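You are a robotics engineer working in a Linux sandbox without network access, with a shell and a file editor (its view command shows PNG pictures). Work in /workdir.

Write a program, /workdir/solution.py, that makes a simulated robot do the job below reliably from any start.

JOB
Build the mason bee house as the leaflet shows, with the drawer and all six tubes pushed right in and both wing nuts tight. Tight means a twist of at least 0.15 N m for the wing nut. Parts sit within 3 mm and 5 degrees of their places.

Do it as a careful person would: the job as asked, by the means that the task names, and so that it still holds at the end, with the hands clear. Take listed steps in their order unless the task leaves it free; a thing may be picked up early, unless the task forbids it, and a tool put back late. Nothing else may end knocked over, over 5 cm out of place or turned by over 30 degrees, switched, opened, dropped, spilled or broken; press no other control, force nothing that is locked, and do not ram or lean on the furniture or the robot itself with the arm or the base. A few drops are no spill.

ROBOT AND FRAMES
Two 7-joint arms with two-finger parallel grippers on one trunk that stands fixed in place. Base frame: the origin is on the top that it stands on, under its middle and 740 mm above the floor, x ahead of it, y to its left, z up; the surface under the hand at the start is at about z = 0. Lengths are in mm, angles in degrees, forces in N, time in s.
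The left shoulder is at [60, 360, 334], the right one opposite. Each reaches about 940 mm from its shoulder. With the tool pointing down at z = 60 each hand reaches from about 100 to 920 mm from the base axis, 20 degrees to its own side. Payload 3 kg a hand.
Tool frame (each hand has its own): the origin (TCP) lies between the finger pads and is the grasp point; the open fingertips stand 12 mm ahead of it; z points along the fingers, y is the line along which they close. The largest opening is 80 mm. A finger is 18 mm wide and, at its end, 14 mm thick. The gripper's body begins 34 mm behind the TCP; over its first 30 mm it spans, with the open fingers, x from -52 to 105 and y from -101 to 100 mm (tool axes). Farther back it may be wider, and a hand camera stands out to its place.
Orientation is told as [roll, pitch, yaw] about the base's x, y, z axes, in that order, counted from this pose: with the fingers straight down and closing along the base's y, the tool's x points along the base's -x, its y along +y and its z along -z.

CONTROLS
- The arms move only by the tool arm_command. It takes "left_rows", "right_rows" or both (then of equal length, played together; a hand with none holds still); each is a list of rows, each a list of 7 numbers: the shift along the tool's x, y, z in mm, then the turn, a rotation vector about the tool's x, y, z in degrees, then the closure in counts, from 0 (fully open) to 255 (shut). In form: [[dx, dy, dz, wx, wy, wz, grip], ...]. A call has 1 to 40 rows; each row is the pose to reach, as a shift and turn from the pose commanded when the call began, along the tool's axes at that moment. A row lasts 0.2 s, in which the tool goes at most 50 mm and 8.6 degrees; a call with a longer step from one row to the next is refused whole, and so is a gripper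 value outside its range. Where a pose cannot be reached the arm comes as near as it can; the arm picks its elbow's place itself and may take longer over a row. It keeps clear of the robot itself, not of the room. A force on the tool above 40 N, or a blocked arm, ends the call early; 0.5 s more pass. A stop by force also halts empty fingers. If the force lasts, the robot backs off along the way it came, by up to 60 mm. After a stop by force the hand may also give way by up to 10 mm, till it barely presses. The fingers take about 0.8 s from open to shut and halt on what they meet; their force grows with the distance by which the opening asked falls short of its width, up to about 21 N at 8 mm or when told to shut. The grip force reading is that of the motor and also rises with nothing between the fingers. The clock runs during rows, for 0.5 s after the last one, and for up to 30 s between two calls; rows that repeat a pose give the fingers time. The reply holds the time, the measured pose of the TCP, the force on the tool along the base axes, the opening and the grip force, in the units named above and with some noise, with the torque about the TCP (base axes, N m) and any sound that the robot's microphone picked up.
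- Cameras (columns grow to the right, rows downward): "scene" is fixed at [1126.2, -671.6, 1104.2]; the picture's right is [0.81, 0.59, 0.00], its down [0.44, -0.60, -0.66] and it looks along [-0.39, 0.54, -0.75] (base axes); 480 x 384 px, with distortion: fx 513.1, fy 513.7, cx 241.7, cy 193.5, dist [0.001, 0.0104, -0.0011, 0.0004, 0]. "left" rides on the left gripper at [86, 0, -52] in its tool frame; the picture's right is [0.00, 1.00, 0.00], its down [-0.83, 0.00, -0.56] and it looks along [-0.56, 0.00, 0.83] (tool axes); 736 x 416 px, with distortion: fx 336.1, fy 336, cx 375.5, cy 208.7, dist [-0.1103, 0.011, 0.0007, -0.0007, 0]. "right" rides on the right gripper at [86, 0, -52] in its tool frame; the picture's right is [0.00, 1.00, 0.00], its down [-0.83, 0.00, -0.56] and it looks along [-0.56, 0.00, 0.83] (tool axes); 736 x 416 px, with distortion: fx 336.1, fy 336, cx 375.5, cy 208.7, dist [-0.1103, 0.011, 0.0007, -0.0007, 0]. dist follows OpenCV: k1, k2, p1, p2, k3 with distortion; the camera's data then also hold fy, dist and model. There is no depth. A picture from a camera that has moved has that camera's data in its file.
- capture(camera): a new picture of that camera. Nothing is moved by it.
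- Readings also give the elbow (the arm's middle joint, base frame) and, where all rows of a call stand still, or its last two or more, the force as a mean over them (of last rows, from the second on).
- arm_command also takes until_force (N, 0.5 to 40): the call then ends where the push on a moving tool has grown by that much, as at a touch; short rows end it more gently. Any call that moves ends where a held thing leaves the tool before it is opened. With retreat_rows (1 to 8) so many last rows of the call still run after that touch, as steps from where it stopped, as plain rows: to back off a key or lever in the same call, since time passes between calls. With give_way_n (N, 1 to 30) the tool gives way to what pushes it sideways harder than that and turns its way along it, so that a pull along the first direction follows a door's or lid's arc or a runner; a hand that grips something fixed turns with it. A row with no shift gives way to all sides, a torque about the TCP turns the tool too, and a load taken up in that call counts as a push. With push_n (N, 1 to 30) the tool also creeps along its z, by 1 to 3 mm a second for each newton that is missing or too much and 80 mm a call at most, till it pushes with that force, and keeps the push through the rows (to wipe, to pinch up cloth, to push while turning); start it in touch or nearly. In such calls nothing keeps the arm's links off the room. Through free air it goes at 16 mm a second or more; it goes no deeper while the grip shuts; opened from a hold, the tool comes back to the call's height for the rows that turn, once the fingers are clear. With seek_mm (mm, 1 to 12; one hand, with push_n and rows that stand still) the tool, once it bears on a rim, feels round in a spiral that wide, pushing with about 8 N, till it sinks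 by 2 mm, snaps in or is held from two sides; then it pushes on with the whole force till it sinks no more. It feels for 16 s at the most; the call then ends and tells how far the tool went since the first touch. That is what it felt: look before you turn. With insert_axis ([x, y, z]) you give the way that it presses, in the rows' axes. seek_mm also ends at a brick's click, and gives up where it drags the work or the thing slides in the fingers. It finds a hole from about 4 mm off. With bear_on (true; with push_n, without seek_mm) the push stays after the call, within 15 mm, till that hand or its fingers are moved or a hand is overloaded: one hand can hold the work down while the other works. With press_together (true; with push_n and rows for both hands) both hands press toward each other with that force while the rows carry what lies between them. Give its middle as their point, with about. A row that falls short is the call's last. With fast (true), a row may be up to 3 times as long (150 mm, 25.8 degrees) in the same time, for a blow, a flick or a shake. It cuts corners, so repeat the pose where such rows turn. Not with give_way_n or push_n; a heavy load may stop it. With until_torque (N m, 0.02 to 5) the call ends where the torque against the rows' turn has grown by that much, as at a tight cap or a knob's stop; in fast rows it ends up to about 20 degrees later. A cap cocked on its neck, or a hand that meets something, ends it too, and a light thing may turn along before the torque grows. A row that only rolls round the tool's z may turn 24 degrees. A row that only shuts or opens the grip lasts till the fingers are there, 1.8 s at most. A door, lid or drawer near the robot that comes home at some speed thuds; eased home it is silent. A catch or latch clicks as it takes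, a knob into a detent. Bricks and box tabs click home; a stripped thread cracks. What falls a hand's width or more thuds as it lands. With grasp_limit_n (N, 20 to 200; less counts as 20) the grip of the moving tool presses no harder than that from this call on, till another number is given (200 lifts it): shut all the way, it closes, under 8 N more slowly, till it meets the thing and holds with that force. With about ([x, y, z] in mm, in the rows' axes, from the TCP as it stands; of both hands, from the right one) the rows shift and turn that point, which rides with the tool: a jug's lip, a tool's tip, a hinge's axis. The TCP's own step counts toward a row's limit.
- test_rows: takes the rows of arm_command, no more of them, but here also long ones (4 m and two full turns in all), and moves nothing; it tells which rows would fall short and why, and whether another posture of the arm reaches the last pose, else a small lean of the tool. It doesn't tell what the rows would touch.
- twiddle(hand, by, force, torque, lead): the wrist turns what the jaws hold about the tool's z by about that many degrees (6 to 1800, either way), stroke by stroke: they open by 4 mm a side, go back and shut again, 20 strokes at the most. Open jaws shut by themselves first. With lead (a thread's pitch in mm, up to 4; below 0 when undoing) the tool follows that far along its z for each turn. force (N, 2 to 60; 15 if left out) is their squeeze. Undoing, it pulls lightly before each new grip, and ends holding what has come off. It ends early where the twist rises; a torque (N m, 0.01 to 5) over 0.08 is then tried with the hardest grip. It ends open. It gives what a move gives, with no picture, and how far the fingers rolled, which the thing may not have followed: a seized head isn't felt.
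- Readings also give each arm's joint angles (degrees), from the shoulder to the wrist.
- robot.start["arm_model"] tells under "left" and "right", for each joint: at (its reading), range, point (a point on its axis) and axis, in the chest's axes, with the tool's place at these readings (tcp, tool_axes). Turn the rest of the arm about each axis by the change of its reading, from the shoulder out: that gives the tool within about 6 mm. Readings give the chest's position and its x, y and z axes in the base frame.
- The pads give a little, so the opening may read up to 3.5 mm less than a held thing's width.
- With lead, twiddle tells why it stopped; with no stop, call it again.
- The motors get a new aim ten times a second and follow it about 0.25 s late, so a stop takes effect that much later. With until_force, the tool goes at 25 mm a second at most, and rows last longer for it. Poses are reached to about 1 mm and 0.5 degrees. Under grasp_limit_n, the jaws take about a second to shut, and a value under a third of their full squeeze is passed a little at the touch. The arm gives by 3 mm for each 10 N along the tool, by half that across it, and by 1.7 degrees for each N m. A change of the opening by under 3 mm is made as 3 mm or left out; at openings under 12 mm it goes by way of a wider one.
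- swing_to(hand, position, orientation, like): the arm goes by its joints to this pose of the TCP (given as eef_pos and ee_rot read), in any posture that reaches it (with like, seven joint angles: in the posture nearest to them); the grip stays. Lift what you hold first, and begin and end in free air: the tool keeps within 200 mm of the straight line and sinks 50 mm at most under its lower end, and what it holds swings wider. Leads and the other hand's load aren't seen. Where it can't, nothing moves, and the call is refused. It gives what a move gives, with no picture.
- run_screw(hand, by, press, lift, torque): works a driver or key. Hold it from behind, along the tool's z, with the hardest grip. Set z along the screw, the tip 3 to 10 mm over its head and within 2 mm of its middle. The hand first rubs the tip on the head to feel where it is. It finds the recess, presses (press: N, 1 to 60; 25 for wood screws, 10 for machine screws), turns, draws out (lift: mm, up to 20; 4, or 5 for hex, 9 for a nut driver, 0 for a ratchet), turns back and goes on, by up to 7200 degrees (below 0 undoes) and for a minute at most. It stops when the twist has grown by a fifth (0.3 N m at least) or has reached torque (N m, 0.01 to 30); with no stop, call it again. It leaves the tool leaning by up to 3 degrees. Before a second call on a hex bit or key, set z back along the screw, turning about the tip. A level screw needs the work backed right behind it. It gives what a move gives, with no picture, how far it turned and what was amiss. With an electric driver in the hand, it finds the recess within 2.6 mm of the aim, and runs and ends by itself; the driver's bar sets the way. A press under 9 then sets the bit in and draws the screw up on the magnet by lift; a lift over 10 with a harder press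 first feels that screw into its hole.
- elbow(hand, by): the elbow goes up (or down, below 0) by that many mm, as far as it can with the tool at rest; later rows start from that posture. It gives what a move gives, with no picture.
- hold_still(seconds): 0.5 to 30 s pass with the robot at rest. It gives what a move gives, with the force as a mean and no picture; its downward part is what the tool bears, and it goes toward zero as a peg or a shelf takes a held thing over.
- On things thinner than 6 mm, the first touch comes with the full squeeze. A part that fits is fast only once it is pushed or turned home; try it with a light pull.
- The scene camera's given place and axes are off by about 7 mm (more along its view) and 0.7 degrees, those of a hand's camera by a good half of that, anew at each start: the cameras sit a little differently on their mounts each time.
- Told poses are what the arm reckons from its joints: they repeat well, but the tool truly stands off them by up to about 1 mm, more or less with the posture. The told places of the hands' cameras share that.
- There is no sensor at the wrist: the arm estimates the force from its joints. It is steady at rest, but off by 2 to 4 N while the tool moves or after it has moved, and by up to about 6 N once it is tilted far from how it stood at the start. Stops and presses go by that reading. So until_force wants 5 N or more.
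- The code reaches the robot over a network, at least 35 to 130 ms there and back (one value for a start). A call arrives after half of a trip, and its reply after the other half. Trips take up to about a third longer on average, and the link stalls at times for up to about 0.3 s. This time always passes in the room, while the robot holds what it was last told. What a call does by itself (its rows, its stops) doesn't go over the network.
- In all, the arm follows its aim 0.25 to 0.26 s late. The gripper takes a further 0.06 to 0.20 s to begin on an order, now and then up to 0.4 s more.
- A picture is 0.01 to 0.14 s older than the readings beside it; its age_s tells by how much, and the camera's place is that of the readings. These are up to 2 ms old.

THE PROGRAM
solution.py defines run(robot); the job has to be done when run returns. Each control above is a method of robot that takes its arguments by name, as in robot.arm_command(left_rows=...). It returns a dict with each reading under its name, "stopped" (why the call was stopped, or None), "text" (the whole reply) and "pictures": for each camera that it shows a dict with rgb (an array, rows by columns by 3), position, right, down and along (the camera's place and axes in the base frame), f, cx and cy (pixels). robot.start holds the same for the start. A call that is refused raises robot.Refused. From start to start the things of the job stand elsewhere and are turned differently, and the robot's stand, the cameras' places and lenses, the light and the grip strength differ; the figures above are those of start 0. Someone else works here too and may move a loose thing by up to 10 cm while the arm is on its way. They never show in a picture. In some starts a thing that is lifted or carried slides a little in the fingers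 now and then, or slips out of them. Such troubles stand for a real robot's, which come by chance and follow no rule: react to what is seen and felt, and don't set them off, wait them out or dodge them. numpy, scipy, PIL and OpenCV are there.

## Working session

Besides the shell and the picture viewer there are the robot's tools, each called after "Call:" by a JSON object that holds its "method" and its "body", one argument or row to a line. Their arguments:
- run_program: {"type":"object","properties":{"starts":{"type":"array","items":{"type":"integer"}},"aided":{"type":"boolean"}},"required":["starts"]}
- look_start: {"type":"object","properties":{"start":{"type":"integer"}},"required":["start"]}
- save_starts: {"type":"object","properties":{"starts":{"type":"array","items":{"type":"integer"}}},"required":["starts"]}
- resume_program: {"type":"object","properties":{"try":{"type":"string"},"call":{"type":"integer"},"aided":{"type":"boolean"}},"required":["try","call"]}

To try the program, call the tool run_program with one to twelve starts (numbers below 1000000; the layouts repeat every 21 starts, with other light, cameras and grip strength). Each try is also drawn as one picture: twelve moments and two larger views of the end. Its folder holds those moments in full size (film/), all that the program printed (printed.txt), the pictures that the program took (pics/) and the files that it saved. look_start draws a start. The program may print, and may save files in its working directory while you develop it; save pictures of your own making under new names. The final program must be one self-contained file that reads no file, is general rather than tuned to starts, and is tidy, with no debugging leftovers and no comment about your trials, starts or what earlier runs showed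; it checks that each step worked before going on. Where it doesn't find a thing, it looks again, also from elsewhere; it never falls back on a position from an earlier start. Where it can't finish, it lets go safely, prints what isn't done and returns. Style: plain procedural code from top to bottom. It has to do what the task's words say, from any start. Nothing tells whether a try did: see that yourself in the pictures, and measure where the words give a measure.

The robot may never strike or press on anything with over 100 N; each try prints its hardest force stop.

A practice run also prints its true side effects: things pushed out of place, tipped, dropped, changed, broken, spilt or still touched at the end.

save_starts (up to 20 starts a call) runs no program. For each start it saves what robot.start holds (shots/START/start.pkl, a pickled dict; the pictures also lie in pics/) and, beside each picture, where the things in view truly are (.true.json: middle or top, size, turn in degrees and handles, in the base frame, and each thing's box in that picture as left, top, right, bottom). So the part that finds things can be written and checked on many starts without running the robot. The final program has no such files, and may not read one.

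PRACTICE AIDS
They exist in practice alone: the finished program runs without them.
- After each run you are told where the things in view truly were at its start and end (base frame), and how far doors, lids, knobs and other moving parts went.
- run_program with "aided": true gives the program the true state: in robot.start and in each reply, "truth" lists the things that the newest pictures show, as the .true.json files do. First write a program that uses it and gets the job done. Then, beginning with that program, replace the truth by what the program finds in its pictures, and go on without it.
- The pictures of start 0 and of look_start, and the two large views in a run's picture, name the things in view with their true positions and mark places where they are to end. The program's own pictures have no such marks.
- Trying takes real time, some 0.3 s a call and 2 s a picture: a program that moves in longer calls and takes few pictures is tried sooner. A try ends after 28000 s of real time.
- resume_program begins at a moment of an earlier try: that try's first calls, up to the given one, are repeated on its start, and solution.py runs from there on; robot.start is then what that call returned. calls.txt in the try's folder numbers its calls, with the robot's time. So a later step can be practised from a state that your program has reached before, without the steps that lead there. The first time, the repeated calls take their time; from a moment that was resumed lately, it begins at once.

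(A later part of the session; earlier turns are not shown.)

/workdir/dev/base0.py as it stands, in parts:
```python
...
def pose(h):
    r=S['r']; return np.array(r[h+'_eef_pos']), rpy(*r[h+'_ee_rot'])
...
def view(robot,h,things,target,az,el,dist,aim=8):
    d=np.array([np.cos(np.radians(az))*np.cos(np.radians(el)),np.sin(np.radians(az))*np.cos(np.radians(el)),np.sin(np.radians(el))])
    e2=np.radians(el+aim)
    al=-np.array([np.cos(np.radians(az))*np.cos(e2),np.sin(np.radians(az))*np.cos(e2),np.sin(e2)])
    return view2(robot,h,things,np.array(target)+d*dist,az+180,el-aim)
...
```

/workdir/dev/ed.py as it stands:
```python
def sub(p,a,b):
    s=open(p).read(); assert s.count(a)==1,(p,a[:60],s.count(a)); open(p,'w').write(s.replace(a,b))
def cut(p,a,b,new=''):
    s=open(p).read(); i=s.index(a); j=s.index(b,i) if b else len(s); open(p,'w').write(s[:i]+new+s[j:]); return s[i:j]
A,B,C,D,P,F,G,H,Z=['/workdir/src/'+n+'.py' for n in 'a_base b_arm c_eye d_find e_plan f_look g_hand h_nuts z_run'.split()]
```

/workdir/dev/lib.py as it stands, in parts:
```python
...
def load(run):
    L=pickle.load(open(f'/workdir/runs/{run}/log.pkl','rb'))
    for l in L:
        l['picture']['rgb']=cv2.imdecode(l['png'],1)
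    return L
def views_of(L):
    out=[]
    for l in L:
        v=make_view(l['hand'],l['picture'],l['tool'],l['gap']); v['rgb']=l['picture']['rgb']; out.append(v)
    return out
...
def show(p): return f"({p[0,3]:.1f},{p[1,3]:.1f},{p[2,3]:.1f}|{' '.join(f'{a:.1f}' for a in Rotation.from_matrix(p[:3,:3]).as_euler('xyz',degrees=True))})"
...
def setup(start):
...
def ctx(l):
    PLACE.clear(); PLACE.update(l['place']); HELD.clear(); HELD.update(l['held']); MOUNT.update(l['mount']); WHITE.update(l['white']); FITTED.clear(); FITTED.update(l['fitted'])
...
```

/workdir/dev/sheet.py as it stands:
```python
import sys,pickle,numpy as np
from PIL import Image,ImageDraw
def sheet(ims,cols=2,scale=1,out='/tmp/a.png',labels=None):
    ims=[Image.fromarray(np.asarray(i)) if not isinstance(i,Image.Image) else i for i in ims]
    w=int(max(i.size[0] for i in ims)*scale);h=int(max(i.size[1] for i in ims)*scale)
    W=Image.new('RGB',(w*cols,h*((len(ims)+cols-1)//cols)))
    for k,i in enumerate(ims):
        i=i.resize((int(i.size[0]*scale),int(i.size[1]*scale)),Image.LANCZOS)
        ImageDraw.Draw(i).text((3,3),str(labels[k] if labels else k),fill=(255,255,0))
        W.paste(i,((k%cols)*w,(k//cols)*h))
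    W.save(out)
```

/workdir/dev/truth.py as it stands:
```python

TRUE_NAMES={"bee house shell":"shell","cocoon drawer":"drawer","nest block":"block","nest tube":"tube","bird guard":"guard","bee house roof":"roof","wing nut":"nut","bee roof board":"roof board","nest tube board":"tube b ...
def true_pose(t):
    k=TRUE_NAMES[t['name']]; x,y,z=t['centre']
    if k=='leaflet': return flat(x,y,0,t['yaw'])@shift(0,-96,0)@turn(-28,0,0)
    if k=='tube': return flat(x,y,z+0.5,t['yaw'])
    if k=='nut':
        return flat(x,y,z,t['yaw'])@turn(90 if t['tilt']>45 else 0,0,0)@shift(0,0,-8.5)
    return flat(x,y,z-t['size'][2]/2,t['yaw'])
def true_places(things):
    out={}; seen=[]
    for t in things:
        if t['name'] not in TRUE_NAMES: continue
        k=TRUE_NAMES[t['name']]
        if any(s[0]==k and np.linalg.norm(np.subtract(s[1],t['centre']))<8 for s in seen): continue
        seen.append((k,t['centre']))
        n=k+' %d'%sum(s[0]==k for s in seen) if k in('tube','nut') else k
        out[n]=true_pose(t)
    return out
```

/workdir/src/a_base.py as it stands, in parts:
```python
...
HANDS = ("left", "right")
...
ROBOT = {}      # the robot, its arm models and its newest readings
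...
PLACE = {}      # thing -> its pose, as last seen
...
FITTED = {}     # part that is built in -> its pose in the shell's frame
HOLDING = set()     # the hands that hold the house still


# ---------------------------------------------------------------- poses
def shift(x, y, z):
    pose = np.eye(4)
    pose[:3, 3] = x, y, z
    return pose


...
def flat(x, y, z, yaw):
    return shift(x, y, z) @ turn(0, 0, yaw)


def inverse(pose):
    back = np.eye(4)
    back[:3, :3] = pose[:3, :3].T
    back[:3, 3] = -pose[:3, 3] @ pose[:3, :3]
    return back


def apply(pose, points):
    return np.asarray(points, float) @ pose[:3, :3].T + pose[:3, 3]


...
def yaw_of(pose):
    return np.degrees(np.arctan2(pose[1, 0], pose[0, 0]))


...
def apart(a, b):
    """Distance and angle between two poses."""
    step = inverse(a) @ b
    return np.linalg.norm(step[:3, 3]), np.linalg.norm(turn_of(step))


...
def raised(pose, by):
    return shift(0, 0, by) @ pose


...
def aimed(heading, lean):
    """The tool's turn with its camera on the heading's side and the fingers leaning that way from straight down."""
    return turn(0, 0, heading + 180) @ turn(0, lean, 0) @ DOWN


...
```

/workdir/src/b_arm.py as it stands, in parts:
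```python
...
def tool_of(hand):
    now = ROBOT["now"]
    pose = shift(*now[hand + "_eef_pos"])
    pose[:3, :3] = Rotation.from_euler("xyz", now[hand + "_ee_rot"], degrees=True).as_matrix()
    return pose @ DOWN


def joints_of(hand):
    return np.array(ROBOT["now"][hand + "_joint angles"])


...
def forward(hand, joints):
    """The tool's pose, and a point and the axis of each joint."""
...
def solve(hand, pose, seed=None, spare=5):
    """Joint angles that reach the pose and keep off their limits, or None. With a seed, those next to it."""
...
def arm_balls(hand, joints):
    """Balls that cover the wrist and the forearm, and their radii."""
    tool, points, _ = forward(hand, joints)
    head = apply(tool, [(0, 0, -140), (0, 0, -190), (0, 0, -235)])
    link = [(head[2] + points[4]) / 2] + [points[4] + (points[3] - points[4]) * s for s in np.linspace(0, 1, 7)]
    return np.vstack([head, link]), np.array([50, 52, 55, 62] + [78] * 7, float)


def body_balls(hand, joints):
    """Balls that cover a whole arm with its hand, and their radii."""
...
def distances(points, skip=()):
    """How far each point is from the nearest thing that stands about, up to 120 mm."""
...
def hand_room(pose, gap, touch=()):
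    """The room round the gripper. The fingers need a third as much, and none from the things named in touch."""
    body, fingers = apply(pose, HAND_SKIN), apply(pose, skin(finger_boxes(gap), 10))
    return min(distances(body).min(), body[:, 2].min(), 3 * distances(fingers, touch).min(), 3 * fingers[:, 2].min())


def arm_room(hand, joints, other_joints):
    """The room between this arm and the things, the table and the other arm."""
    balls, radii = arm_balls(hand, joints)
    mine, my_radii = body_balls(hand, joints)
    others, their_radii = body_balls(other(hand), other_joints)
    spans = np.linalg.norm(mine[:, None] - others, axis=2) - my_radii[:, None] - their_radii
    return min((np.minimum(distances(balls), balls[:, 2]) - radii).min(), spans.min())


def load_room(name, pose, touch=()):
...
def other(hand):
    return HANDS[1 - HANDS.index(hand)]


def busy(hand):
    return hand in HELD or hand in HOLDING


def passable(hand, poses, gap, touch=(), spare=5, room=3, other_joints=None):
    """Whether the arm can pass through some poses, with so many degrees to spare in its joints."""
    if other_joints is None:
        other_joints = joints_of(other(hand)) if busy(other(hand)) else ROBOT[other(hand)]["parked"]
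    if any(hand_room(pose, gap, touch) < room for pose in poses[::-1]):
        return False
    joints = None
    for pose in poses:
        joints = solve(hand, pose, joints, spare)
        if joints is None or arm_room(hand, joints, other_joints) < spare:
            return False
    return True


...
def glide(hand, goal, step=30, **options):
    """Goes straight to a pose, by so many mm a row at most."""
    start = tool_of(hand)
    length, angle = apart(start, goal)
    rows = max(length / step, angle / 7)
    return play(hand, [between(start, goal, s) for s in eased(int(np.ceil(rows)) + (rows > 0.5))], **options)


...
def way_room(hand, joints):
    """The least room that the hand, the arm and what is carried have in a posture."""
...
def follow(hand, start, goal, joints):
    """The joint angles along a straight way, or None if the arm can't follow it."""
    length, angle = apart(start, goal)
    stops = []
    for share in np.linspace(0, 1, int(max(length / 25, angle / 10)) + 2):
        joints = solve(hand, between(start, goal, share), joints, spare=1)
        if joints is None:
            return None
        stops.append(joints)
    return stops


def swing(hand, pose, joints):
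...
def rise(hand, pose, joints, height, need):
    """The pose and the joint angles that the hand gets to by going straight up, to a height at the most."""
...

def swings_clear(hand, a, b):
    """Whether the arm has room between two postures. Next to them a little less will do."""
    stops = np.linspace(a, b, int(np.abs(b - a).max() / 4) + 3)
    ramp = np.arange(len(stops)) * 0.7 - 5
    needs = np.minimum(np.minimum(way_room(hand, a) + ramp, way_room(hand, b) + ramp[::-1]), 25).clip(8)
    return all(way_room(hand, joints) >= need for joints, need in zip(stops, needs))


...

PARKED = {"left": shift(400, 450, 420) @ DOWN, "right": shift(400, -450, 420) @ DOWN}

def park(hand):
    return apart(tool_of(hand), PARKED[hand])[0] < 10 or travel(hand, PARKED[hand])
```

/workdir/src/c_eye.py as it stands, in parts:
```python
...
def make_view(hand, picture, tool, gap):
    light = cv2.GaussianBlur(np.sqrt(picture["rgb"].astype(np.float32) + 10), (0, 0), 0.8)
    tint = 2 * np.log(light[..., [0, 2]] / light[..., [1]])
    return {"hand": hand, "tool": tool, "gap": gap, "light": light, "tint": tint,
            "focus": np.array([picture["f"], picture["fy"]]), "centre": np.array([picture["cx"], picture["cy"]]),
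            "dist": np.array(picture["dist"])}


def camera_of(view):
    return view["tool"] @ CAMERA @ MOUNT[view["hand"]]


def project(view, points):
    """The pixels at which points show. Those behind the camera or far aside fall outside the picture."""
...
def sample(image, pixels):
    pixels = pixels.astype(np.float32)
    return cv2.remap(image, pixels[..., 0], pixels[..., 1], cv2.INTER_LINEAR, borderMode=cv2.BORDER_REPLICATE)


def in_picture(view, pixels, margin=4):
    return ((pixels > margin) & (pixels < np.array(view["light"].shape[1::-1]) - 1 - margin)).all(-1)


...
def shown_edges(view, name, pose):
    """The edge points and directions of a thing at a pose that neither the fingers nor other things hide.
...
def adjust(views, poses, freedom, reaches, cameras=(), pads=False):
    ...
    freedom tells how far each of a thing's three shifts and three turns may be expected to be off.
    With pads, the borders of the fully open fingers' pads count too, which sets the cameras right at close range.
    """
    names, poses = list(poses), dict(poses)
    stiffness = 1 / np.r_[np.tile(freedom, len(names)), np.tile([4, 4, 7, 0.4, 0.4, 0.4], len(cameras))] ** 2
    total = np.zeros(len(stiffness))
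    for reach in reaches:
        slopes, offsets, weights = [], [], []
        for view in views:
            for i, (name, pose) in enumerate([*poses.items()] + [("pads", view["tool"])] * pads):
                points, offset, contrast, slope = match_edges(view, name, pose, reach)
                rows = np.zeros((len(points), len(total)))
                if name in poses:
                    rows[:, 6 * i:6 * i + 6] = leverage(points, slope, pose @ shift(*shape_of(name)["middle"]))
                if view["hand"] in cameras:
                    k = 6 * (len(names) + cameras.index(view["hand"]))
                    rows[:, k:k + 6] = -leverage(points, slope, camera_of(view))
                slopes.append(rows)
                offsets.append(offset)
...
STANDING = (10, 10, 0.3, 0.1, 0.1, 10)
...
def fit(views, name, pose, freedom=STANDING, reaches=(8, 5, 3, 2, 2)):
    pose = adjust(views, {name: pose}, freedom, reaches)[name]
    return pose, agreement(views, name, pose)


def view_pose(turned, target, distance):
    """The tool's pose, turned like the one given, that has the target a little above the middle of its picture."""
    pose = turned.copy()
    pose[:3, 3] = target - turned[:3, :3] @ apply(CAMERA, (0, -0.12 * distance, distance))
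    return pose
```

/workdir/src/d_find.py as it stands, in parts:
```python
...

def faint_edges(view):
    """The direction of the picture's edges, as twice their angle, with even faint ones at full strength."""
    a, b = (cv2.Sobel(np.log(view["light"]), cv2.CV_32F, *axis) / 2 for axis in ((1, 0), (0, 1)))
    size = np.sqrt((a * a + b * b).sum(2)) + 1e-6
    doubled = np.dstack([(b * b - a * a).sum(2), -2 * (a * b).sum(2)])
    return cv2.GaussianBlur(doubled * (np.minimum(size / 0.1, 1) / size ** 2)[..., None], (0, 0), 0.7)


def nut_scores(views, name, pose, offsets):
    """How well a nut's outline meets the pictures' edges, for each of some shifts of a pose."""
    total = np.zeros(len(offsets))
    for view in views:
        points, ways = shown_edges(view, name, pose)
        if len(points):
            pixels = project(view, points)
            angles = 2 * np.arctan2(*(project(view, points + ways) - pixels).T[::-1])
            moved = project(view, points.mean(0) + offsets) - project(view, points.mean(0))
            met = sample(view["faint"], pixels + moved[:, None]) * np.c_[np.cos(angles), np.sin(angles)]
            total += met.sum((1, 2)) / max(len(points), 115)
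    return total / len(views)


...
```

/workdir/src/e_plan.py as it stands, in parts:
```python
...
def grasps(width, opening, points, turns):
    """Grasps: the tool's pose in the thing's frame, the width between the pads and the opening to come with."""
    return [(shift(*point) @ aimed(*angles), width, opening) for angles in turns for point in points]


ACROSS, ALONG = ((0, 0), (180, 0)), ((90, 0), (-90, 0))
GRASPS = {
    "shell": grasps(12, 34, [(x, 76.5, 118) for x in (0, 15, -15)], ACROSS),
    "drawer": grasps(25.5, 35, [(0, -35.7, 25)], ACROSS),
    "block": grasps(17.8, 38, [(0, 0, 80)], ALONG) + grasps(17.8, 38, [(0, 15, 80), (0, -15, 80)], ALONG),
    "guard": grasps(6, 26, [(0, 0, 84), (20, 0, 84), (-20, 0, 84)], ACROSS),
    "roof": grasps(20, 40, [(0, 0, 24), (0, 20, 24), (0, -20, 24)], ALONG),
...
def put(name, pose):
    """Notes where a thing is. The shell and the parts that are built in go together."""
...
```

View /tmp/a.png

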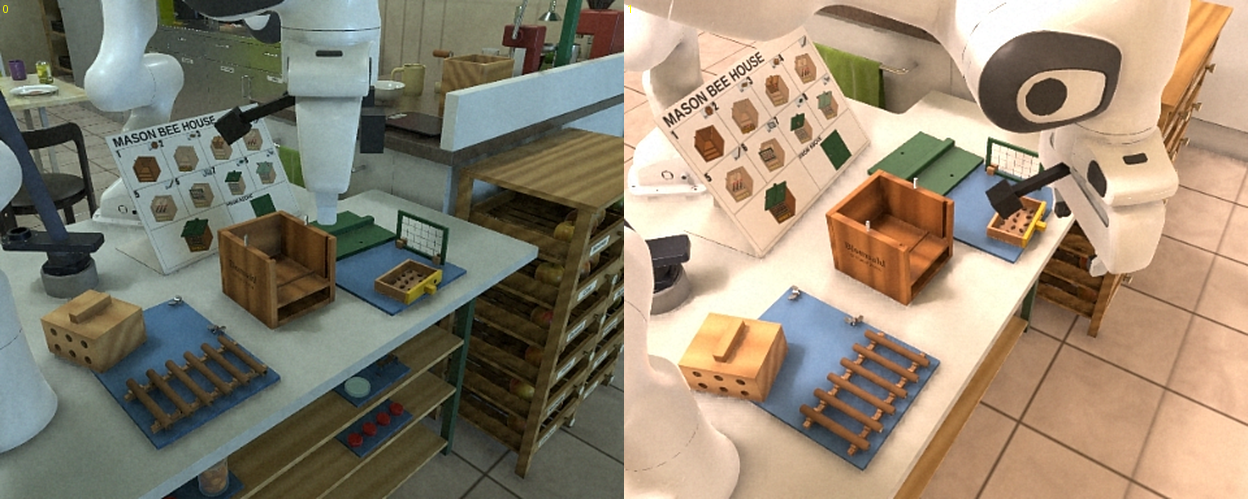

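```bash
cd /workdir; cat > /tmp/t3.py <<'E'
exec(open('/workdir/dev/lib.py').read())
for s in (18,16):
  setup(s); PLACE['stand']=PLACE['guard']
  print(ROBOT['right']['range'].tolist())
  for hand in HANDS:
    for h in (90,-90):
      for lean in (-35,-25,-12,0,12,25,35):
        g=PLACE['block']@shift(0,0,80+(2 if lean else 0))@aimed(h,lean)
        j=solve(hand,g,spare=0)
        if j is not None: print(s,hand,h,lean,np.round(j),'%.0f %.0f'%(hand_room(g,38,('block',)),arm_room(hand,j,ROBOT[other(hand)]['parked'])),[sp for sp in (2,5,9) if passable(hand,[raised(g,55),g],38,('block',),sp)])
E
python /tmp/t3.py; awk '/^c1(09|10|11|6[0-9]|7[0-2]) /' runs/039_start102/moves.txt | cut -c1-330
```

```text
[[-164.0, 164.0], [-99.0, 99.0], [-164.0, 164.0], [6.0, 174.0], [-164.0, 164.0], [-33.0, 179.0], [-209.0, 119.0]]
18 left 90 -35 [  75.   25.   10.  127.   97.   14. -126.] 16 42 [2, 5, 9]
18 left 90 -25 [ 74.  25.  12. 130.  62.   9. -91.] 22 42 [2, 5, 9]
18 left 90 -12 [ 79.  24.   4. 130.  17.  17. -49.] 28 42 [2, 5, 9]
18 left 90 0 [ 81.  26.   1. 124.  -1.  31. -32.] 31 17 [2, 5, 9]
18 left 90 12 [ 83.  29.   0. 115.  -9.  47. -25.] 28 -31 []
18 left 90 25 [ 86.  34.   0. 105. -13.  64. -21.] 22 -77 []
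18 left 90 35 [ 87.  40.   0.  95. -16.  77. -20.] 16 -94 []
18 left -90 -35 [  85.   40.    3.   95.  -18.   77. -198.] 16 -94 []
18 left -90 -25 [  82.   35.    4.  104.  -16.   64. -200.] 22 -77 []
18 left -90 -12 [  79.   29.    5.  115.  -12.   47. -203.] 28 -31 []
18 left -90 0 [  73.   26.    9.  124.   -8.   31. -208.] 31 -14 []
18 left -90 25 [ 76.  25.  10. 130.  63.   9.  88.] 22 23 [2, 5, 9]
18 left -90 35 [ 75.  25.  10. 127.  97.  14.  54.] 16 38 [2, 5, 9]
18 right 90 -35 [  65.   -7.   -0.  172.   -0.   50. -180.] 16 42 [2, 5]
18 right -90 35 [ 65.  -7.  -0. 172.  -0.  50.  -0.] 16 42 [2, 5]
[[-164.0, 164.0], [-99.0, 99.0], [-164.0, 164.0], [6.0, 174.0], [-164.0, 164.0], [-33.0, 179.0], [-209.0, 119.0]]
16 left 90 -35 [ 56.  51.  13.  93.  15.   3. -33.] 16 42 [2, 5, 9]
16 left 90 -25 [ 62.  50.   5.  88.   9.  18. -24.] 22 42 [2, 5, 9]
16 left 90 -12 [ 64.  53.   2.  77.   3.  38. -17.] 28 42 [2, 5, 9]
16 left 90 0 [ 65.  61.   1.  59.  -1.  60. -14.] 31 42 [2, 5, 9]
16 left -90 0 [  64.   61.    2.   59.   -2.   60. -193.] 31 42 [2, 5, 9]
16 left -90 12 [  62.   53.    4.   77.   -0.   38. -195.] 28 42 [2, 5, 9]
16 left -90 25 [  57.   51.    9.   88.    1.   18. -199.] 22 42 [2, 5, 9]
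16 left -90 35 [  51.   52.   16.   93.   -3.    3. -199.] 16 42 [2, 5, 9]
16 right 90 -35 [   9.    1.    3.  162.  -66.   39. -207.] 16 42 []
16 right 90 0 [  2.  -2.   0. 170.  -0.  12.  82.] 31 42 [2, 5, 9]
16 right 90 12 [  4.  -2.  -1. 167.  36.  20.  48.] 28 42 [2, 5, 9]
16 right 90 25 [ -2.   0.  -1. 162.  48.  33.  32.] 22 42 [2, 5, 9]
16 right 90 35 [ -9.   3.  -1. 159.  52.  44.  25.] 16 42 [2, 5, 9]
16 right -90 -35 [  -9.    3.   -1.  159.   52.   44. -155.] 16 42 [2, 5, 9]
16 right -90 -25 [  -2.    0.   -1.  162.   48.   33. -148.] 22 42 [2, 5, 9]
16 right -90 -12 [   4.   -2.   -1.  167.   36.   20. -132.] 28 42 [2, 5, 9]
16 right -90 0 [  2.  -2.   0. 170.  -0.  12. -98.] 31 42 [2, 5, 9]
16 right -90 12 [ -4.  -2.   3. 168. -45.  17. -58.] 28 42 [2, 5, 9]
16 right -90 25 [  3.  -1.   3. 165. -62.  28. -36.] 22 42 [2, 5, 9]
16 right -90 35 [ 10.   1.   2. 162. -66.  39. -27.] 16 42 [2, 5, 9]
c109 arm_c l True [167.8, -210.0, 140.8] [-1.2, 1.8, -109.4] q[60, 23, 20, 119, -11, 42, -22] F[0.6, 0.6, -0.3] g0.0  []
c110 arm_c l True [167.7, -210.0, 140.8] [-1.2, 1.8, -109.4] q[60, 23, 20, 119, -11, 42, -22] F[0.6, 0.6, -0.3] g38.1  []
c111 arm_c l True [167.7, -210.0, 140.8] [-1.2, 1.8, -109.4] q[60, 23, 20, 119, -11, 42, -22] F[0.4, 0.5, -0.4] g38.1  []
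c160 arm_c l True [153.6, -198.7, 148.7] [0.0, 0.0, -113.1] q[42, 24, 39, 123, -23, 41, -17] F[-0.7, -0.7, 1.4] g38.2  []
c163 arm_c l True [153.6, -198.4, 147.3] [0.0, 0.0, -113.2] q[42, 24, 39, 123, -23, 40, -17] F[-0.5, 0.6, 1.1] g38.2  []
c165 arm_c l True [153.6, -198.4, 147.3] [0.0, 0.0, -113.1] q[42, 24, 39, 123, -23, 40, -17] F[-0.4, 0.6, 1.0] g38.2  []
c167 arm_c l True [153.6, -198.4, 147.3] [0.0, 0.0, -113.1] q[42, 24, 39, 123, -23, 40, -17] F[-0.4, 0.5, 1.0] g38.2  []
c169 arm_c l True [152.7, -198.5, 147.3] [0.0, 0.0, -113.2] q[42, 24, 39, 123, -23, 40, -17] F[0.2, 0.5, 0.8] g38.2  []
c170 arm_c l True [152.8, -198.5, 147.3] [0.0, 0.0, -113.2] q[42, 24, 39, 123, -23, 40, -17] F[0.2, 0.6, 0.7] g0.0  []
c171 arm_c l True [152.7, -198.5, 147.2] [0.0, 0.0, -113.2] q[42, 24, 39, 123, -23, 40, -17] F[0.1, 0.5, 0.7] g38.1  []
c172 arm_c l True [152.8, -198.5, 147.2] [0.0, 0.0, -113.2] q[42, 24, 39, 123, -23, 40, -17] F[0.2, 0.6, 0.8] g38.1  []
```

```bash
cd /workdir; cat > /tmp/t4.py <<'E'
exec(open('/workdir/dev/lib.py').read())
setup(18)
for q in ([42,24,39,123,-23,41,-17],[60,23,20,119,-11,42,-22],[82,19,1,124,0,37,-33],[74,25,12,130,62,9,-91]):
    b,r=body_balls('left',np.array(q,float)); print(q); print(np.round(np.c_[b,r,np.linalg.norm(b[:,:2],axis=1)-r][:16]).astype(int).tolist())
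st=pickle.load(open('/workdir/shots/18/start.pkl','rb')); p=st['pictures']['scene']
R=np.array([p['right'],p['down'],p['along']]); 
for z in (0,50,100,200,300,400):
    c=R@(np.array([0,0,z])-p['position']); print(z,np.round(c[:2]/c[2]*p['f']+[p['cx'],p['cy']])*1.3, 1.3*p['f']/c[2])
E
python /tmp/t4.py; python - <<'E'
import sys; sys.path.insert(0,'/workdir/dev')
from sheet import *
sheet([Image.open(f'/workdir/shots/{s}/pics/000_scene.png') for s in (2,5,7,11,13,16)],3,1)
E
```

```text
[42, 24, 39, 123, -23, 41, -17]
[[151, -198, 285, 50, 199], [151, -199, 335, 52, 198], [151, -200, 380, 55, 195], [156, -156, 366, 62, 159], [161, -112, 353, 78, 118], [162, -60, 393, 78, 95], [162, -9, 434, 78, 85], [163, 42, 475, 78, 90], [163, 94, 515, 78, 110], [164, 145, 556, 78, 141], [164, 196, 597, 78, 178], [87, -170, 215, 55, 136], [151, -197, 215, 58, 191], [215, -225, 214, 55, 257], [187, -115, 211, 28, 191], [151, -197, 155, 45, 203]]
[60, 23, 20, 119, -11, 42, -22]
[[166, -216, 281, 50, 222], [166, -217, 331, 52, 222], [167, -219, 376, 55, 220], [165, -175, 364, 62, 178], [162, -130, 352, 78, 130], [157, -79, 392, 78, 98], [152, -28, 433, 78, 77], [148, 23, 473, 78, 71], [143, 75, 514, 78, 83], [138, 126, 554, 78, 109], [133, 177, 595, 78, 143], [99, -190, 213, 55, 159], [165, -213, 212, 58, 211], [231, -236, 210, 55, 275], [194, -128, 209, 28, 204], [164, -211, 152, 45, 222]]
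[82, 19, 1, 124, 0, 37, -33]
[[129, -202, 282, 50, 190], [130, -202, 332, 52, 188], [130, -202, 377, 55, 185], [124, -158, 363, 62, 139], [119, -114, 349, 78, 87], [113, -65, 392, 78, 52], [107, -16, 435, 78, 30], [101, 33, 477, 78, 29], [95, 82, 520, 78, 48], [90, 131, 563, 78, 81], [84, 181, 606, 78, 121], [66, -171, 212, 55, 128], [129, -202, 212, 58, 182], [192, -232, 212, 55, 246], [168, -121, 207, 28, 179], [129, -202, 152, 45, 194]]
[74, 25, 12, 130, 62, 9, -91]
[[163, -146, 214, 50, 168], [172, -127, 259, 52, 162], [180, -110, 300, 55, 156], [138, -97, 288, 62, 106], [95, -85, 276, 78, 49], [96, -44, 328, 78, 27], [97, -4, 380, 78, 19], [98, 36, 431, 78, 26], [99, 76, 483, 78, 47], [100, 116, 535, 78, 75], [101, 157, 586, 78, 108], [86, -142, 151, 55, 112], [150, -172, 150, 58, 170], [213, -201, 150, 55, 238], [183, -100, 108, 28, 180], [139, -195, 96, 45, 194]]
0 [ 76.7 284.7] 0.4924346060946246
50 [ 71.5 262.6] 0.5028216352546074
100 [ 66.3 240.5] 0.513656298133471
200 [ 54.6 192.4] 0.5367894836800624
300 [ 42.9 139.1] 0.5621046021867986
400 [28.6 81.9] 0.5899256340633784
```

View /tmp/a.png

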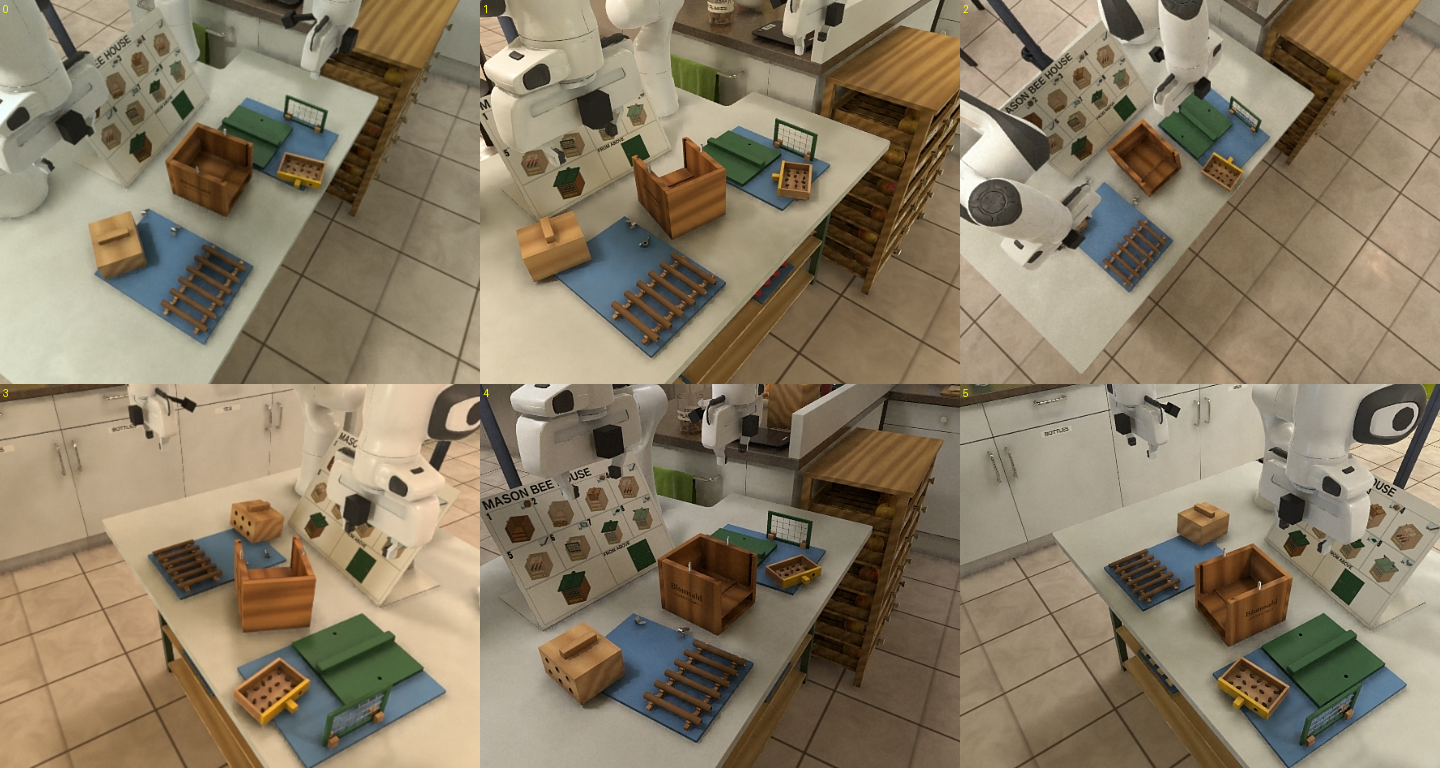

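```bash
cd /workdir; rm -rf /tmp/src_bak5; cp -r src /tmp/src_bak5; cat > /tmp/e1.py <<'E'
exec(open('/workdir/dev/ed.py').read())
sub(A,'''HOLDING = set()     # the hands that hold the house still
''','''HOLDING = set()     # the hands that hold the house still
BLOCKED = []        # hands and poses that they didn't get to during the present step
''')
sub(B,'''def arm_room(hand, joints, other_joints):
    """The room between this arm and the things, the table and the other arm."""
    balls, radii = arm_balls(hand, joints)
    mine, my_radii = body_balls(hand, joints)
    others, their_radii = body_balls(other(hand), other_joints)
    spans = np.linalg.norm(mine[:, None] - others, axis=2) - my_radii[:, None] - their_radii
    return min((np.minimum(distances(balls), balls[:, 2]) - radii).min(), spans.min())
''','''def arm_room(hand, joints, other_joints):
    """The room between this arm and the things, the table, the trunk and the other arm."""
    balls, radii = arm_balls(hand, joints)
    mine, my_radii = body_balls(hand, joints)
    others, their_radii = body_balls(other(hand), other_joints)
    spans = np.linalg.norm(mine[:, None] - others, axis=2) - my_radii[:, None] - their_radii
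    trunk = np.linalg.norm(mine[:, :2], axis=1) - my_radii - 85
    return min((np.minimum(distances(balls), balls[:, 2]) - radii).min(), spans.min(), trunk.min())
''')
sub(B,'''    if any(hand_room(pose, gap, touch) < room for pose in poses[::-1]):
        return False
''','''    if any(who == hand and np.less(apart(pose, missed), (30, 8)).all() for who, missed in BLOCKED for pose in poses):
        return False
    if any(hand_room(pose, gap, touch) < room for pose in poses[::-1]):
        return False
''')
sub(B,'''    for share in np.linspace(0, 1, int(max(length / 25, angle / 10)) + 2):''','''    for share in np.linspace(0, 1, int(max(length / 15, angle / 7)) + 2):''')
cut(B,'def swings_clear','PARKED = {','''def roomy(hand, stops, least, gain):
    """Whether the arm has room in a row of postures. Next to its ends less will do."""
    ramp = np.arange(len(stops)) * gain - 4
    needs = np.minimum(np.minimum(way_room(hand, stops[0]) + ramp, way_room(hand, stops[-1]) + ramp[::-1]), 25)
    order_ = np.argsort(np.arange(len(stops)) % 4, kind="stable")
    return all(way_room(hand, stops[i]) >= max(needs[i], least) for i in order_)


def route(hand, goal):
    """A clear way to a pose, or None: straight if it can be, else up, round and down.

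    Each leg is a pose, with the joint angles to swing to or None for a straight leg.
    """
    joints = solve(hand, goal, spare=2)
    if joints is None or arm_room(hand, joints, joints_of(other(hand))) < -4:
        return None
    start, now = tool_of(hand), joints_of(hand)
    need = min(20, way_room(hand, now) - 2, way_room(hand, joints) - 2)
    stops = follow(hand, start, goal, now)
    if stops and (len(stops) < 8 or np.abs(stops[-1] - joints).max() < 12) and roomy(hand, stops, need, 1.5):
        return [(goal, None)]
    ends = [(*rise(hand, start, now, height, need), *rise(hand, goal, joints, height, need))
            for height in (0, 130, 180, 230, 280, 340, 400)]
    limits = ROBOT[hand]["range"] + [4, -4]
    for aside in (0, -20, 20, -40):
        for arch in (0, 12, 25, 40):
            detour = np.array([aside, -arch, 0, -arch / 2, 0, 1.5 * arch, 0])
            for first, a, last, b in ends:
                vias = [np.clip(via + detour, *limits.T) for via in (a, b) if detour.any()]
                legs = sorted(zip([a] + vias, vias + [b]), key=lambda leg: np.abs(leg[0] - leg[1]).max())
                if (min(way_room(hand, a), way_room(hand, b)) >= (10 if vias else 25)
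                        and all(roomy(hand, np.linspace(p, q, int(np.abs(q - p).max() / 4) + 3), 8, 0.7) for p, q in legs)):
                    return ([(first, None)] * (first is not start) + [(forward(hand, via)[0], via) for via in vias]
                            + [(last, b)] + [(goal, None)] * (last is not goal))
    return None


def travel(hand, goal):
    """Takes the hand to a pose by a clear way, and tells whether it got there. An idle hand makes way."""
    if goal is not PARKED[hand] and not busy(other(hand)):
        park(other(hand))
    legs = route(hand, goal)
    if legs and not all(glide(hand, pose) if joints is None else swing(hand, pose, joints) for pose, joints in legs):
        return False
    return arrived(hand, goal)


def arrived(hand, goal):
    """Whether the hand is at a pose. If not, the pose is shunned from now on."""
    there = np.less(apart(tool_of(hand), goal), (6, 4)).all()
    if not there:
        BLOCKED.append((hand, goal))
    return there


''')
sub(B,'''    order_ = np.argsort(np.arange(len(stops)) % 4, kind="stable")
    return all(way_room(hand, stops[i]) >= max(needs[i], least) for i in order_)''','''    return all(way_room(hand, stops[i]) >= max(needs[i], least) for i in np.argsort(np.arange(len(stops)) % 4))''')
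sub(P,'''    "drawer": grasps(25.5, 35, [(0, -35.7, 25)], ACROSS),
    "block": grasps(17.8, 38, [(0, 0, 80)], ALONG) + grasps(17.8, 38, [(0, 15, 80), (0, -15, 80)], ALONG),
''','''    "drawer": grasps(7, 17, [(19, -26.5, 24), (-19, -26.5, 24)], ACROSS),
    "block": grasps(17.8, 38, [(0, 0, 80)], ALONG) + grasps(17.8, 38, [(0, 15, 80), (0, -15, 80)], ALONG)
    + grasps(17.8, 38, [(0, 0, 83)], [(heading, lean) for lean in (20, -20, 42, -42) for heading in (90, -90)]),
''')
sub(P,'''    "shell": grasps(12, 34, [(x, 76.5, 118) for x in (0, 15, -15)], ACROSS),
''','''    "shell": grasps(12, 34, [(x, 76.5, 118) for x in (0, 15, -15)], ACROSS)
    + grasps(12, 26, [(x, 76.5, 128) for x in (25, -25)], ACROSS),
''')
E
python /tmp/e1.py; cat dev/o_shell.py
```

```text
exec(open('/workdir/dev/lib.py').read())
import re
rng=np.random.default_rng(0)
PIN=(10,10,.02,.02,.02,10)
def oriented(v,name,p):
    pts,ways=shown_edges(v,name,p); px=project(v,pts); a=2*np.arctan2(*(project(v,pts+ways)-px).T[::-1])
    return (sample(v['faint'],px[None])[0]*np.c_[np.cos(a),np.sin(a)]).sum(1).mean() if len(pts)>25 else 0
for run in sys.argv[1:]:
    L=load(run); txt=open(f'/workdir/runs/{run}/full.txt').read()
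    ids=[int(m) for m in re.findall(r'v(\d+) shell \(',txt)]
    for i in ids[1::3]:
        if i+1>=len(L) or i>56 and '107' in run: continue
        ctx(L[i]); v=views_of([L[i]])[0]; v['faint']=faint_edges(v); T=L[i+1]['place']['shell']; T=flat(*T[:2,3],0,yaw_of(T)); put('shell',T)
        t=time.time(); T2,s=fit([v],'shell',T,PIN,(5,3,2,2)); dt=time.time()-t; F=dict(FITTED); o=oriented(v,'shell',T2)
        FITTED.clear(); s1=agreement([v],'shell',T2); FITTED.update(F)
        al=[];conv=0
        for k in range(6):
            a=rng.uniform(0,6.3); r=rng.uniform(6,16); S=T@flat(r*np.cos(a),r*np.sin(a),0,rng.uniform(-5,5))
            p,sa=fit([v],'shell',S,PIN,(12,8,5,3,2,2))
            if apart(p,T2)[0]>2.5 or apart(p,T2)[1]>1.5: al.append((sa,oriented(v,'shell',p)))
            else: conv+=1
        al=np.array(al+[(0,0)])
        print(f"{run[-3:]} v{i} {str(list(L[i]['held'].values())[0][0]) if L[i]['held'] else '-':7s} {show(inverse(T)@T2):32s} true {s1:.2f} {s:.2f} o{o:.2f} | alias {al[:,0].max():.2f} o{al[:,1].max():.2f} conv {conv} {dt:.2f}s",flush=True)
```

```bash
cd /workdir; cat > /tmp/e2.py <<'E'
exec(open('/workdir/dev/ed.py').read())
old=cut(D,'def faint_edges(view):','def nut_scores')
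sub(C,'''def camera_of(view):''','''def edge_field(view, blur):
    """The direction of the picture's edges, as twice their angle, with even faint ones at full strength."""
    if blur not in view["fields"]:
        a, b = (cv2.Sobel(np.log(view["light"]), cv2.CV_32F, *axis) / 2 for axis in ((1, 0), (0, 1)))
        size = np.sqrt((a * a + b * b).sum(2)) + 1e-6
        doubled = np.dstack([(b * b - a * a).sum(2), -2 * (a * b).sum(2)])
        view["fields"][blur] = cv2.GaussianBlur(doubled * (np.minimum(size / 0.1, 1) / size ** 2)[..., None], (0, 0), blur)
    return view["fields"][blur]


def camera_of(view):''')
sub(C,'''"light": light, "tint": tint,''','''"light": light, "tint": tint, "fields": {},''')
sub(D,'sample(view["faint"], pixels + moved[:, None])','sample(edge_field(view, 0.7), pixels + moved[:, None])')
sub(D,'''    for view in views:
        view["faint"] = faint_edges(view)
''','')
sub(C,'''def view_pose(''','''def alignment(view, points, ways, offsets, blur):
    """How well some edges run along those of the picture, for each of some shifts."""
    angles = 2 * np.arctan2(*(project(view, points + ways) - project(view, points)).T[::-1])
    pixels = project(view, points + offsets[:, None])
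    met = (sample(edge_field(view, blur), pixels) * np.c_[np.cos(angles), np.sin(angles)]).sum(2)
    return (met * in_picture(view, pixels, 1)).sum(1) / max(len(points), 25)


def sweep(view, name, pose, count=4):
    """The poses, up to 24 mm and 8 degrees from a given one, at which a standing thing best suits a picture."""
    points, ways = shown_edges(view, name, pose)
    if len(points) < 25:
        return []
    chosen = np.linspace(0, len(points) - 1, min(len(points), 160)).astype(int)
    middle, steps, yaws = points.mean(0), np.arange(-24, 24.1, 1.5), np.arange(-8, 8.1, 1)
    offsets = np.array([(x, y, 0) for x in steps for y in steps])
    turns = [flat(*middle, yaw) @ shift(*-middle) for yaw in yaws]
    scores = np.array([alignment(view, apply(turned, points[chosen]), ways[chosen] @ turned[:3, :3].T, offsets, 2)
                       for turned in turns])
    poses = []
    for _ in range(count):
        i, j = np.unravel_index(scores.argmax(), scores.shape)
        poses.append(shift(*offsets[j]) @ turns[i] @ pose)
        scores[max(i - 2, 0):i + 3, np.linalg.norm(offsets - offsets[j], axis=1) < 4] = -1
    return poses


def view_pose(''')
E
python /tmp/e2.py; cat > dev/o_shell.py <<'E'
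exec(open('/workdir/dev/lib.py').read())
import re
rng=np.random.default_rng(0)
def al(v,name,p): return alignment(v,*shown_edges(v,name,p),np.zeros((1,3)),0.7)[0]
for run in sys.argv[1:]:
    L=load(run); txt=open(f'/workdir/runs/{run}/full.txt').read()
    ids=[int(m) for m in re.findall(r'v(\d+) shell ',txt)]
    n=bad=0
    for i in ids[0::2]:
        if i+1>=len(L) or i>56 and '107' in run: continue
        ctx(L[i]); v=views_of([L[i]])[0]; T=L[i+1]['place']['shell']; T=flat(*T[:2,3],0,yaw_of(T)); put('shell',T)
        T2,s=fit([v],'shell',T,STANDING,(5,3,2,2)); o=al(v,'shell',T2)
        a=rng.uniform(0,6.3); r=rng.uniform(8,18); S=T@flat(r*np.cos(a),r*np.sin(a),0,rng.uniform(-4,4)); put('shell',S)
        t=time.time(); P=sweep(v,'shell',S); t1=time.time()-t
        F=[fit([v],'shell',p,STANDING,(5,3,2,2)) for p in P]; F=[(al(v,'shell',p),sa,p) for p,sa in F]
        best=max(F,key=lambda f:f[0]); d=apart(best[2],T2); n+=1
        alias=max([f[0] for f in F if apart(f[2],T2)[0]>2.5]+[0])
        if d[0]>1.2 or d[1]>0.8 or alias>0.8*o or s<0.55 or o<0.45:
            bad+=1; print(f"{run[-3:]} v{i} {str(list(L[i]['held'].values())[0][0]) if L[i]['held'] else '-':7s} {show(inverse(T2)@best[2]):32s} true {s:.2f} o{o:.2f} | best {best[1]:.2f} o{best[0]:.2f} alias o{alias:.2f}",flush=True)
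    print(run,n,bad,'%.2f %.2f'%(t1,time.time()-t))
E
(python dev/o_shell.py 039_start100 039_start101 039_start102 039_start103 > /tmp/o1.txt 2>&1 &  python dev/o_shell.py 039_start104 039_start105 039_start107 038_start44 > /tmp/o2.txt 2>&1; wait); cat /tmp/o1.txt /tmp/o2.txt
```

```text
100 v17 drawer  (10.2,0.1,-0.1|0.0 -0.0 0.0)     true 0.66 o0.76 | best 0.56 o0.65 alias o0.65
039_start100 5 1 0.49 0.75
101 v10 -       (21.4,4.2,-0.4|0.1 0.0 8.3)      true 0.13 o0.07 | best 0.29 o0.31 alias o0.31
101 v14 drawer  (0.0,-0.0,0.0|0.0 0.0 -0.0)      true 0.92 o0.88 | best 0.93 o0.88 alias o0.79
101 v16 drawer  (15.9,-0.1,0.0|-0.0 -0.0 -0.1)   true 0.87 o0.85 | best 0.67 o0.67 alias o0.67
101 v19 -       (1.6,-13.9,-0.1|-0.0 -0.1 14.0)  true 0.16 o0.04 | best 0.29 o0.26 alias o0.26
101 v29 tube 1  (-0.0,0.0,-0.0|-0.0 0.0 0.0)     true 0.76 o0.82 | best 0.76 o0.82 alias o0.66
101 v38 tube 2  (0.0,0.0,-0.0|0.0 0.0 -0.0)      true 0.68 o0.76 | best 0.68 o0.77 alias o0.68
101 v45 tube 3  (0.2,0.0,-1.0|0.0 -0.1 0.0)      true 0.75 o0.71 | best 0.76 o0.71 alias o0.63
101 v59 tube 5  (-0.1,-0.0,0.2|0.0 -0.0 -0.0)    true 0.69 o0.67 | best 0.69 o0.67 alias o0.63
039_start101 21 8 0.39 0.89
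039_start102 2 0 0.15 0.27
103 v10 -       (6.6,4.3,-0.3|0.0 -0.0 9.2)      true 0.18 o-0.02 | best 0.28 o0.12 alias o0.12
103 v16 drawer  (9.7,0.2,-0.0|0.0 -0.0 -0.1)     true 0.82 o0.82 | best 0.78 o0.69 alias o0.69
103 v63 tube 5  (-0.0,0.0,0.0|0.0 0.0 -0.0)      true 0.74 o0.65 | best 0.73 o0.64 alias o0.53
103 v75 -       (0.1,1.3,0.3|-0.1 -0.1 -0.3)     true 0.57 o0.46 | best 0.57 o0.47 alias o0.36
039_start103 25 4 0.39 0.95
104 v12 drawer  (-0.7,1.1,-0.2|-0.0 -0.0 0.7)    true 0.85 o0.86 | best 0.79 o0.85 alias o0.74
104 v14 drawer  (16.8,0.3,-0.1|0.0 -0.0 -0.1)    true 0.60 o0.65 | best 0.50 o0.53 alias o0.53
104 v17 -       (10.1,-21.5,-0.2|0.2 0.0 4.1)    true 0.10 o0.03 | best 0.44 o0.51 alias o0.51
104 v23 block   (0.0,-0.0,0.0|0.0 -0.0 0.0)      true 0.89 o0.88 | best 0.89 o0.88 alias o0.79
039_start104 20 4 0.56 1.07
105 v10 -       (5.1,-13.6,-0.0|-0.0 -0.1 4.9)   true 0.13 o0.09 | best 0.47 o0.43 alias o0.43
105 v19 -       (-8.8,-3.4,0.2|0.0 0.0 -4.1)     true 0.13 o0.02 | best 0.22 o0.14 alias o0.14
039_start105 9 2 0.38 0.76
107 v12 drawer  (0.0,0.0,0.0|-0.0 0.0 -0.0)      true 0.75 o0.89 | best 0.75 o0.89 alias o0.72
107 v14 drawer  (-0.0,0.0,-0.0|0.0 -0.0 0.0)     true 0.75 o0.78 | best 0.75 o0.78 alias o0.63
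107 v17 -       (19.9,12.8,-0.4|-0.0 0.0 -3.7)   true 0.12 o0.00 | best 0.33 o0.23 alias o0.23
107 v43 tube 3  (-0.5,-0.3,0.0|0.1 0.0 0.5)      true 0.54 o0.51 | best 0.51 o0.47 alias o0.44
107 v54 tube 4  (11.8,-14.8,-0.3|0.0 0.0 -6.7)   true 0.40 o0.18 | best 0.43 o0.24 alias o0.24
107 v56 tube 4  (15.7,-17.0,-0.4|-0.0 0.0 -10.7) true 0.32 o0.06 | best 0.36 o0.24 alias o0.24
039_start107 16 6 0.39 0.75
t44 v17 drawer  (15.2,-0.7,0.4|-0.1 -0.0 0.2)    true 0.72 o0.67 | best 0.70 o0.61 alias o0.61
t44 v20 -       (-28.0,0.9,-1.9|-0.1 0.2 2.8)    true 0.18 o0.18 | best 0.31 o0.42 alias o0.42
t44 v32 tube 1  (0.0,-0.0,0.0|-0.0 -0.0 -0.0)    true 0.65 o0.77 | best 0.65 o0.77 alias o0.62
t44 v39 tube 2  (0.0,-0.0,0.0|0.0 0.0 -0.0)      true 0.75 o0.76 | best 0.74 o0.76 alias o0.62
t44 v62 tube 5  (0.0,0.0,0.0|-0.0 -0.0 0.0)      true 0.74 o0.69 | best 0.74 o0.69 alias o0.56
Traceback (most recent call last):
  File "/workdir/dev/o_shell.py", line 12, in <module>
    T2,s=fit([v],'shell',T,STANDING,(5,3,2,2)); o=al(v,'shell',T2)
                                                  ~~^^^^^^^^^^^^^^
  File "/workdir/dev/o_shell.py", line 4, in al
    def al(v,name,p): return alignment(v,*shown_edges(v,name,p),np.zeros((1,3)),0.7)[0]
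                             ~~~~~~~~~^^^^^^^^^^^^^^^^^^^^^^^^^^^^^^^^^^^^^^^^^^^^^^
  File "/workdir/src/c_eye.py", line 213, in alignment
    met = (sample(edge_field(view, blur), pixels) * np.c_[np.cos(angles), np.sin(angles)]).sum(2)
           ~~~~~~^^^^^^^^^^^^^^^^^^^^^^^^^^^^^^^^
  File "/workdir/src/c_eye.py", line 51, in sample
    return cv2.remap(image, pixels[..., 0], pixels[..., 1], cv2.INTER_LINEAR, borderMode=cv2.BORDER_REPLICATE)
           ~~~~~~~~~^^^^^^^^^^^^^^^^^^^^^^^^^^^^^^^^^^^^^^^^^^^^^^^^^^^^^^^^^^^^^^^^^^^^^^^^^^^^^^^^^^^^^^^^^^
cv2.error: OpenCV(4.12.0) /io/opencv/modules/imgproc/src/imgwarp.cpp:1703: error: (-215:Assertion failed) !_map1.empty() in function 'remap'
```

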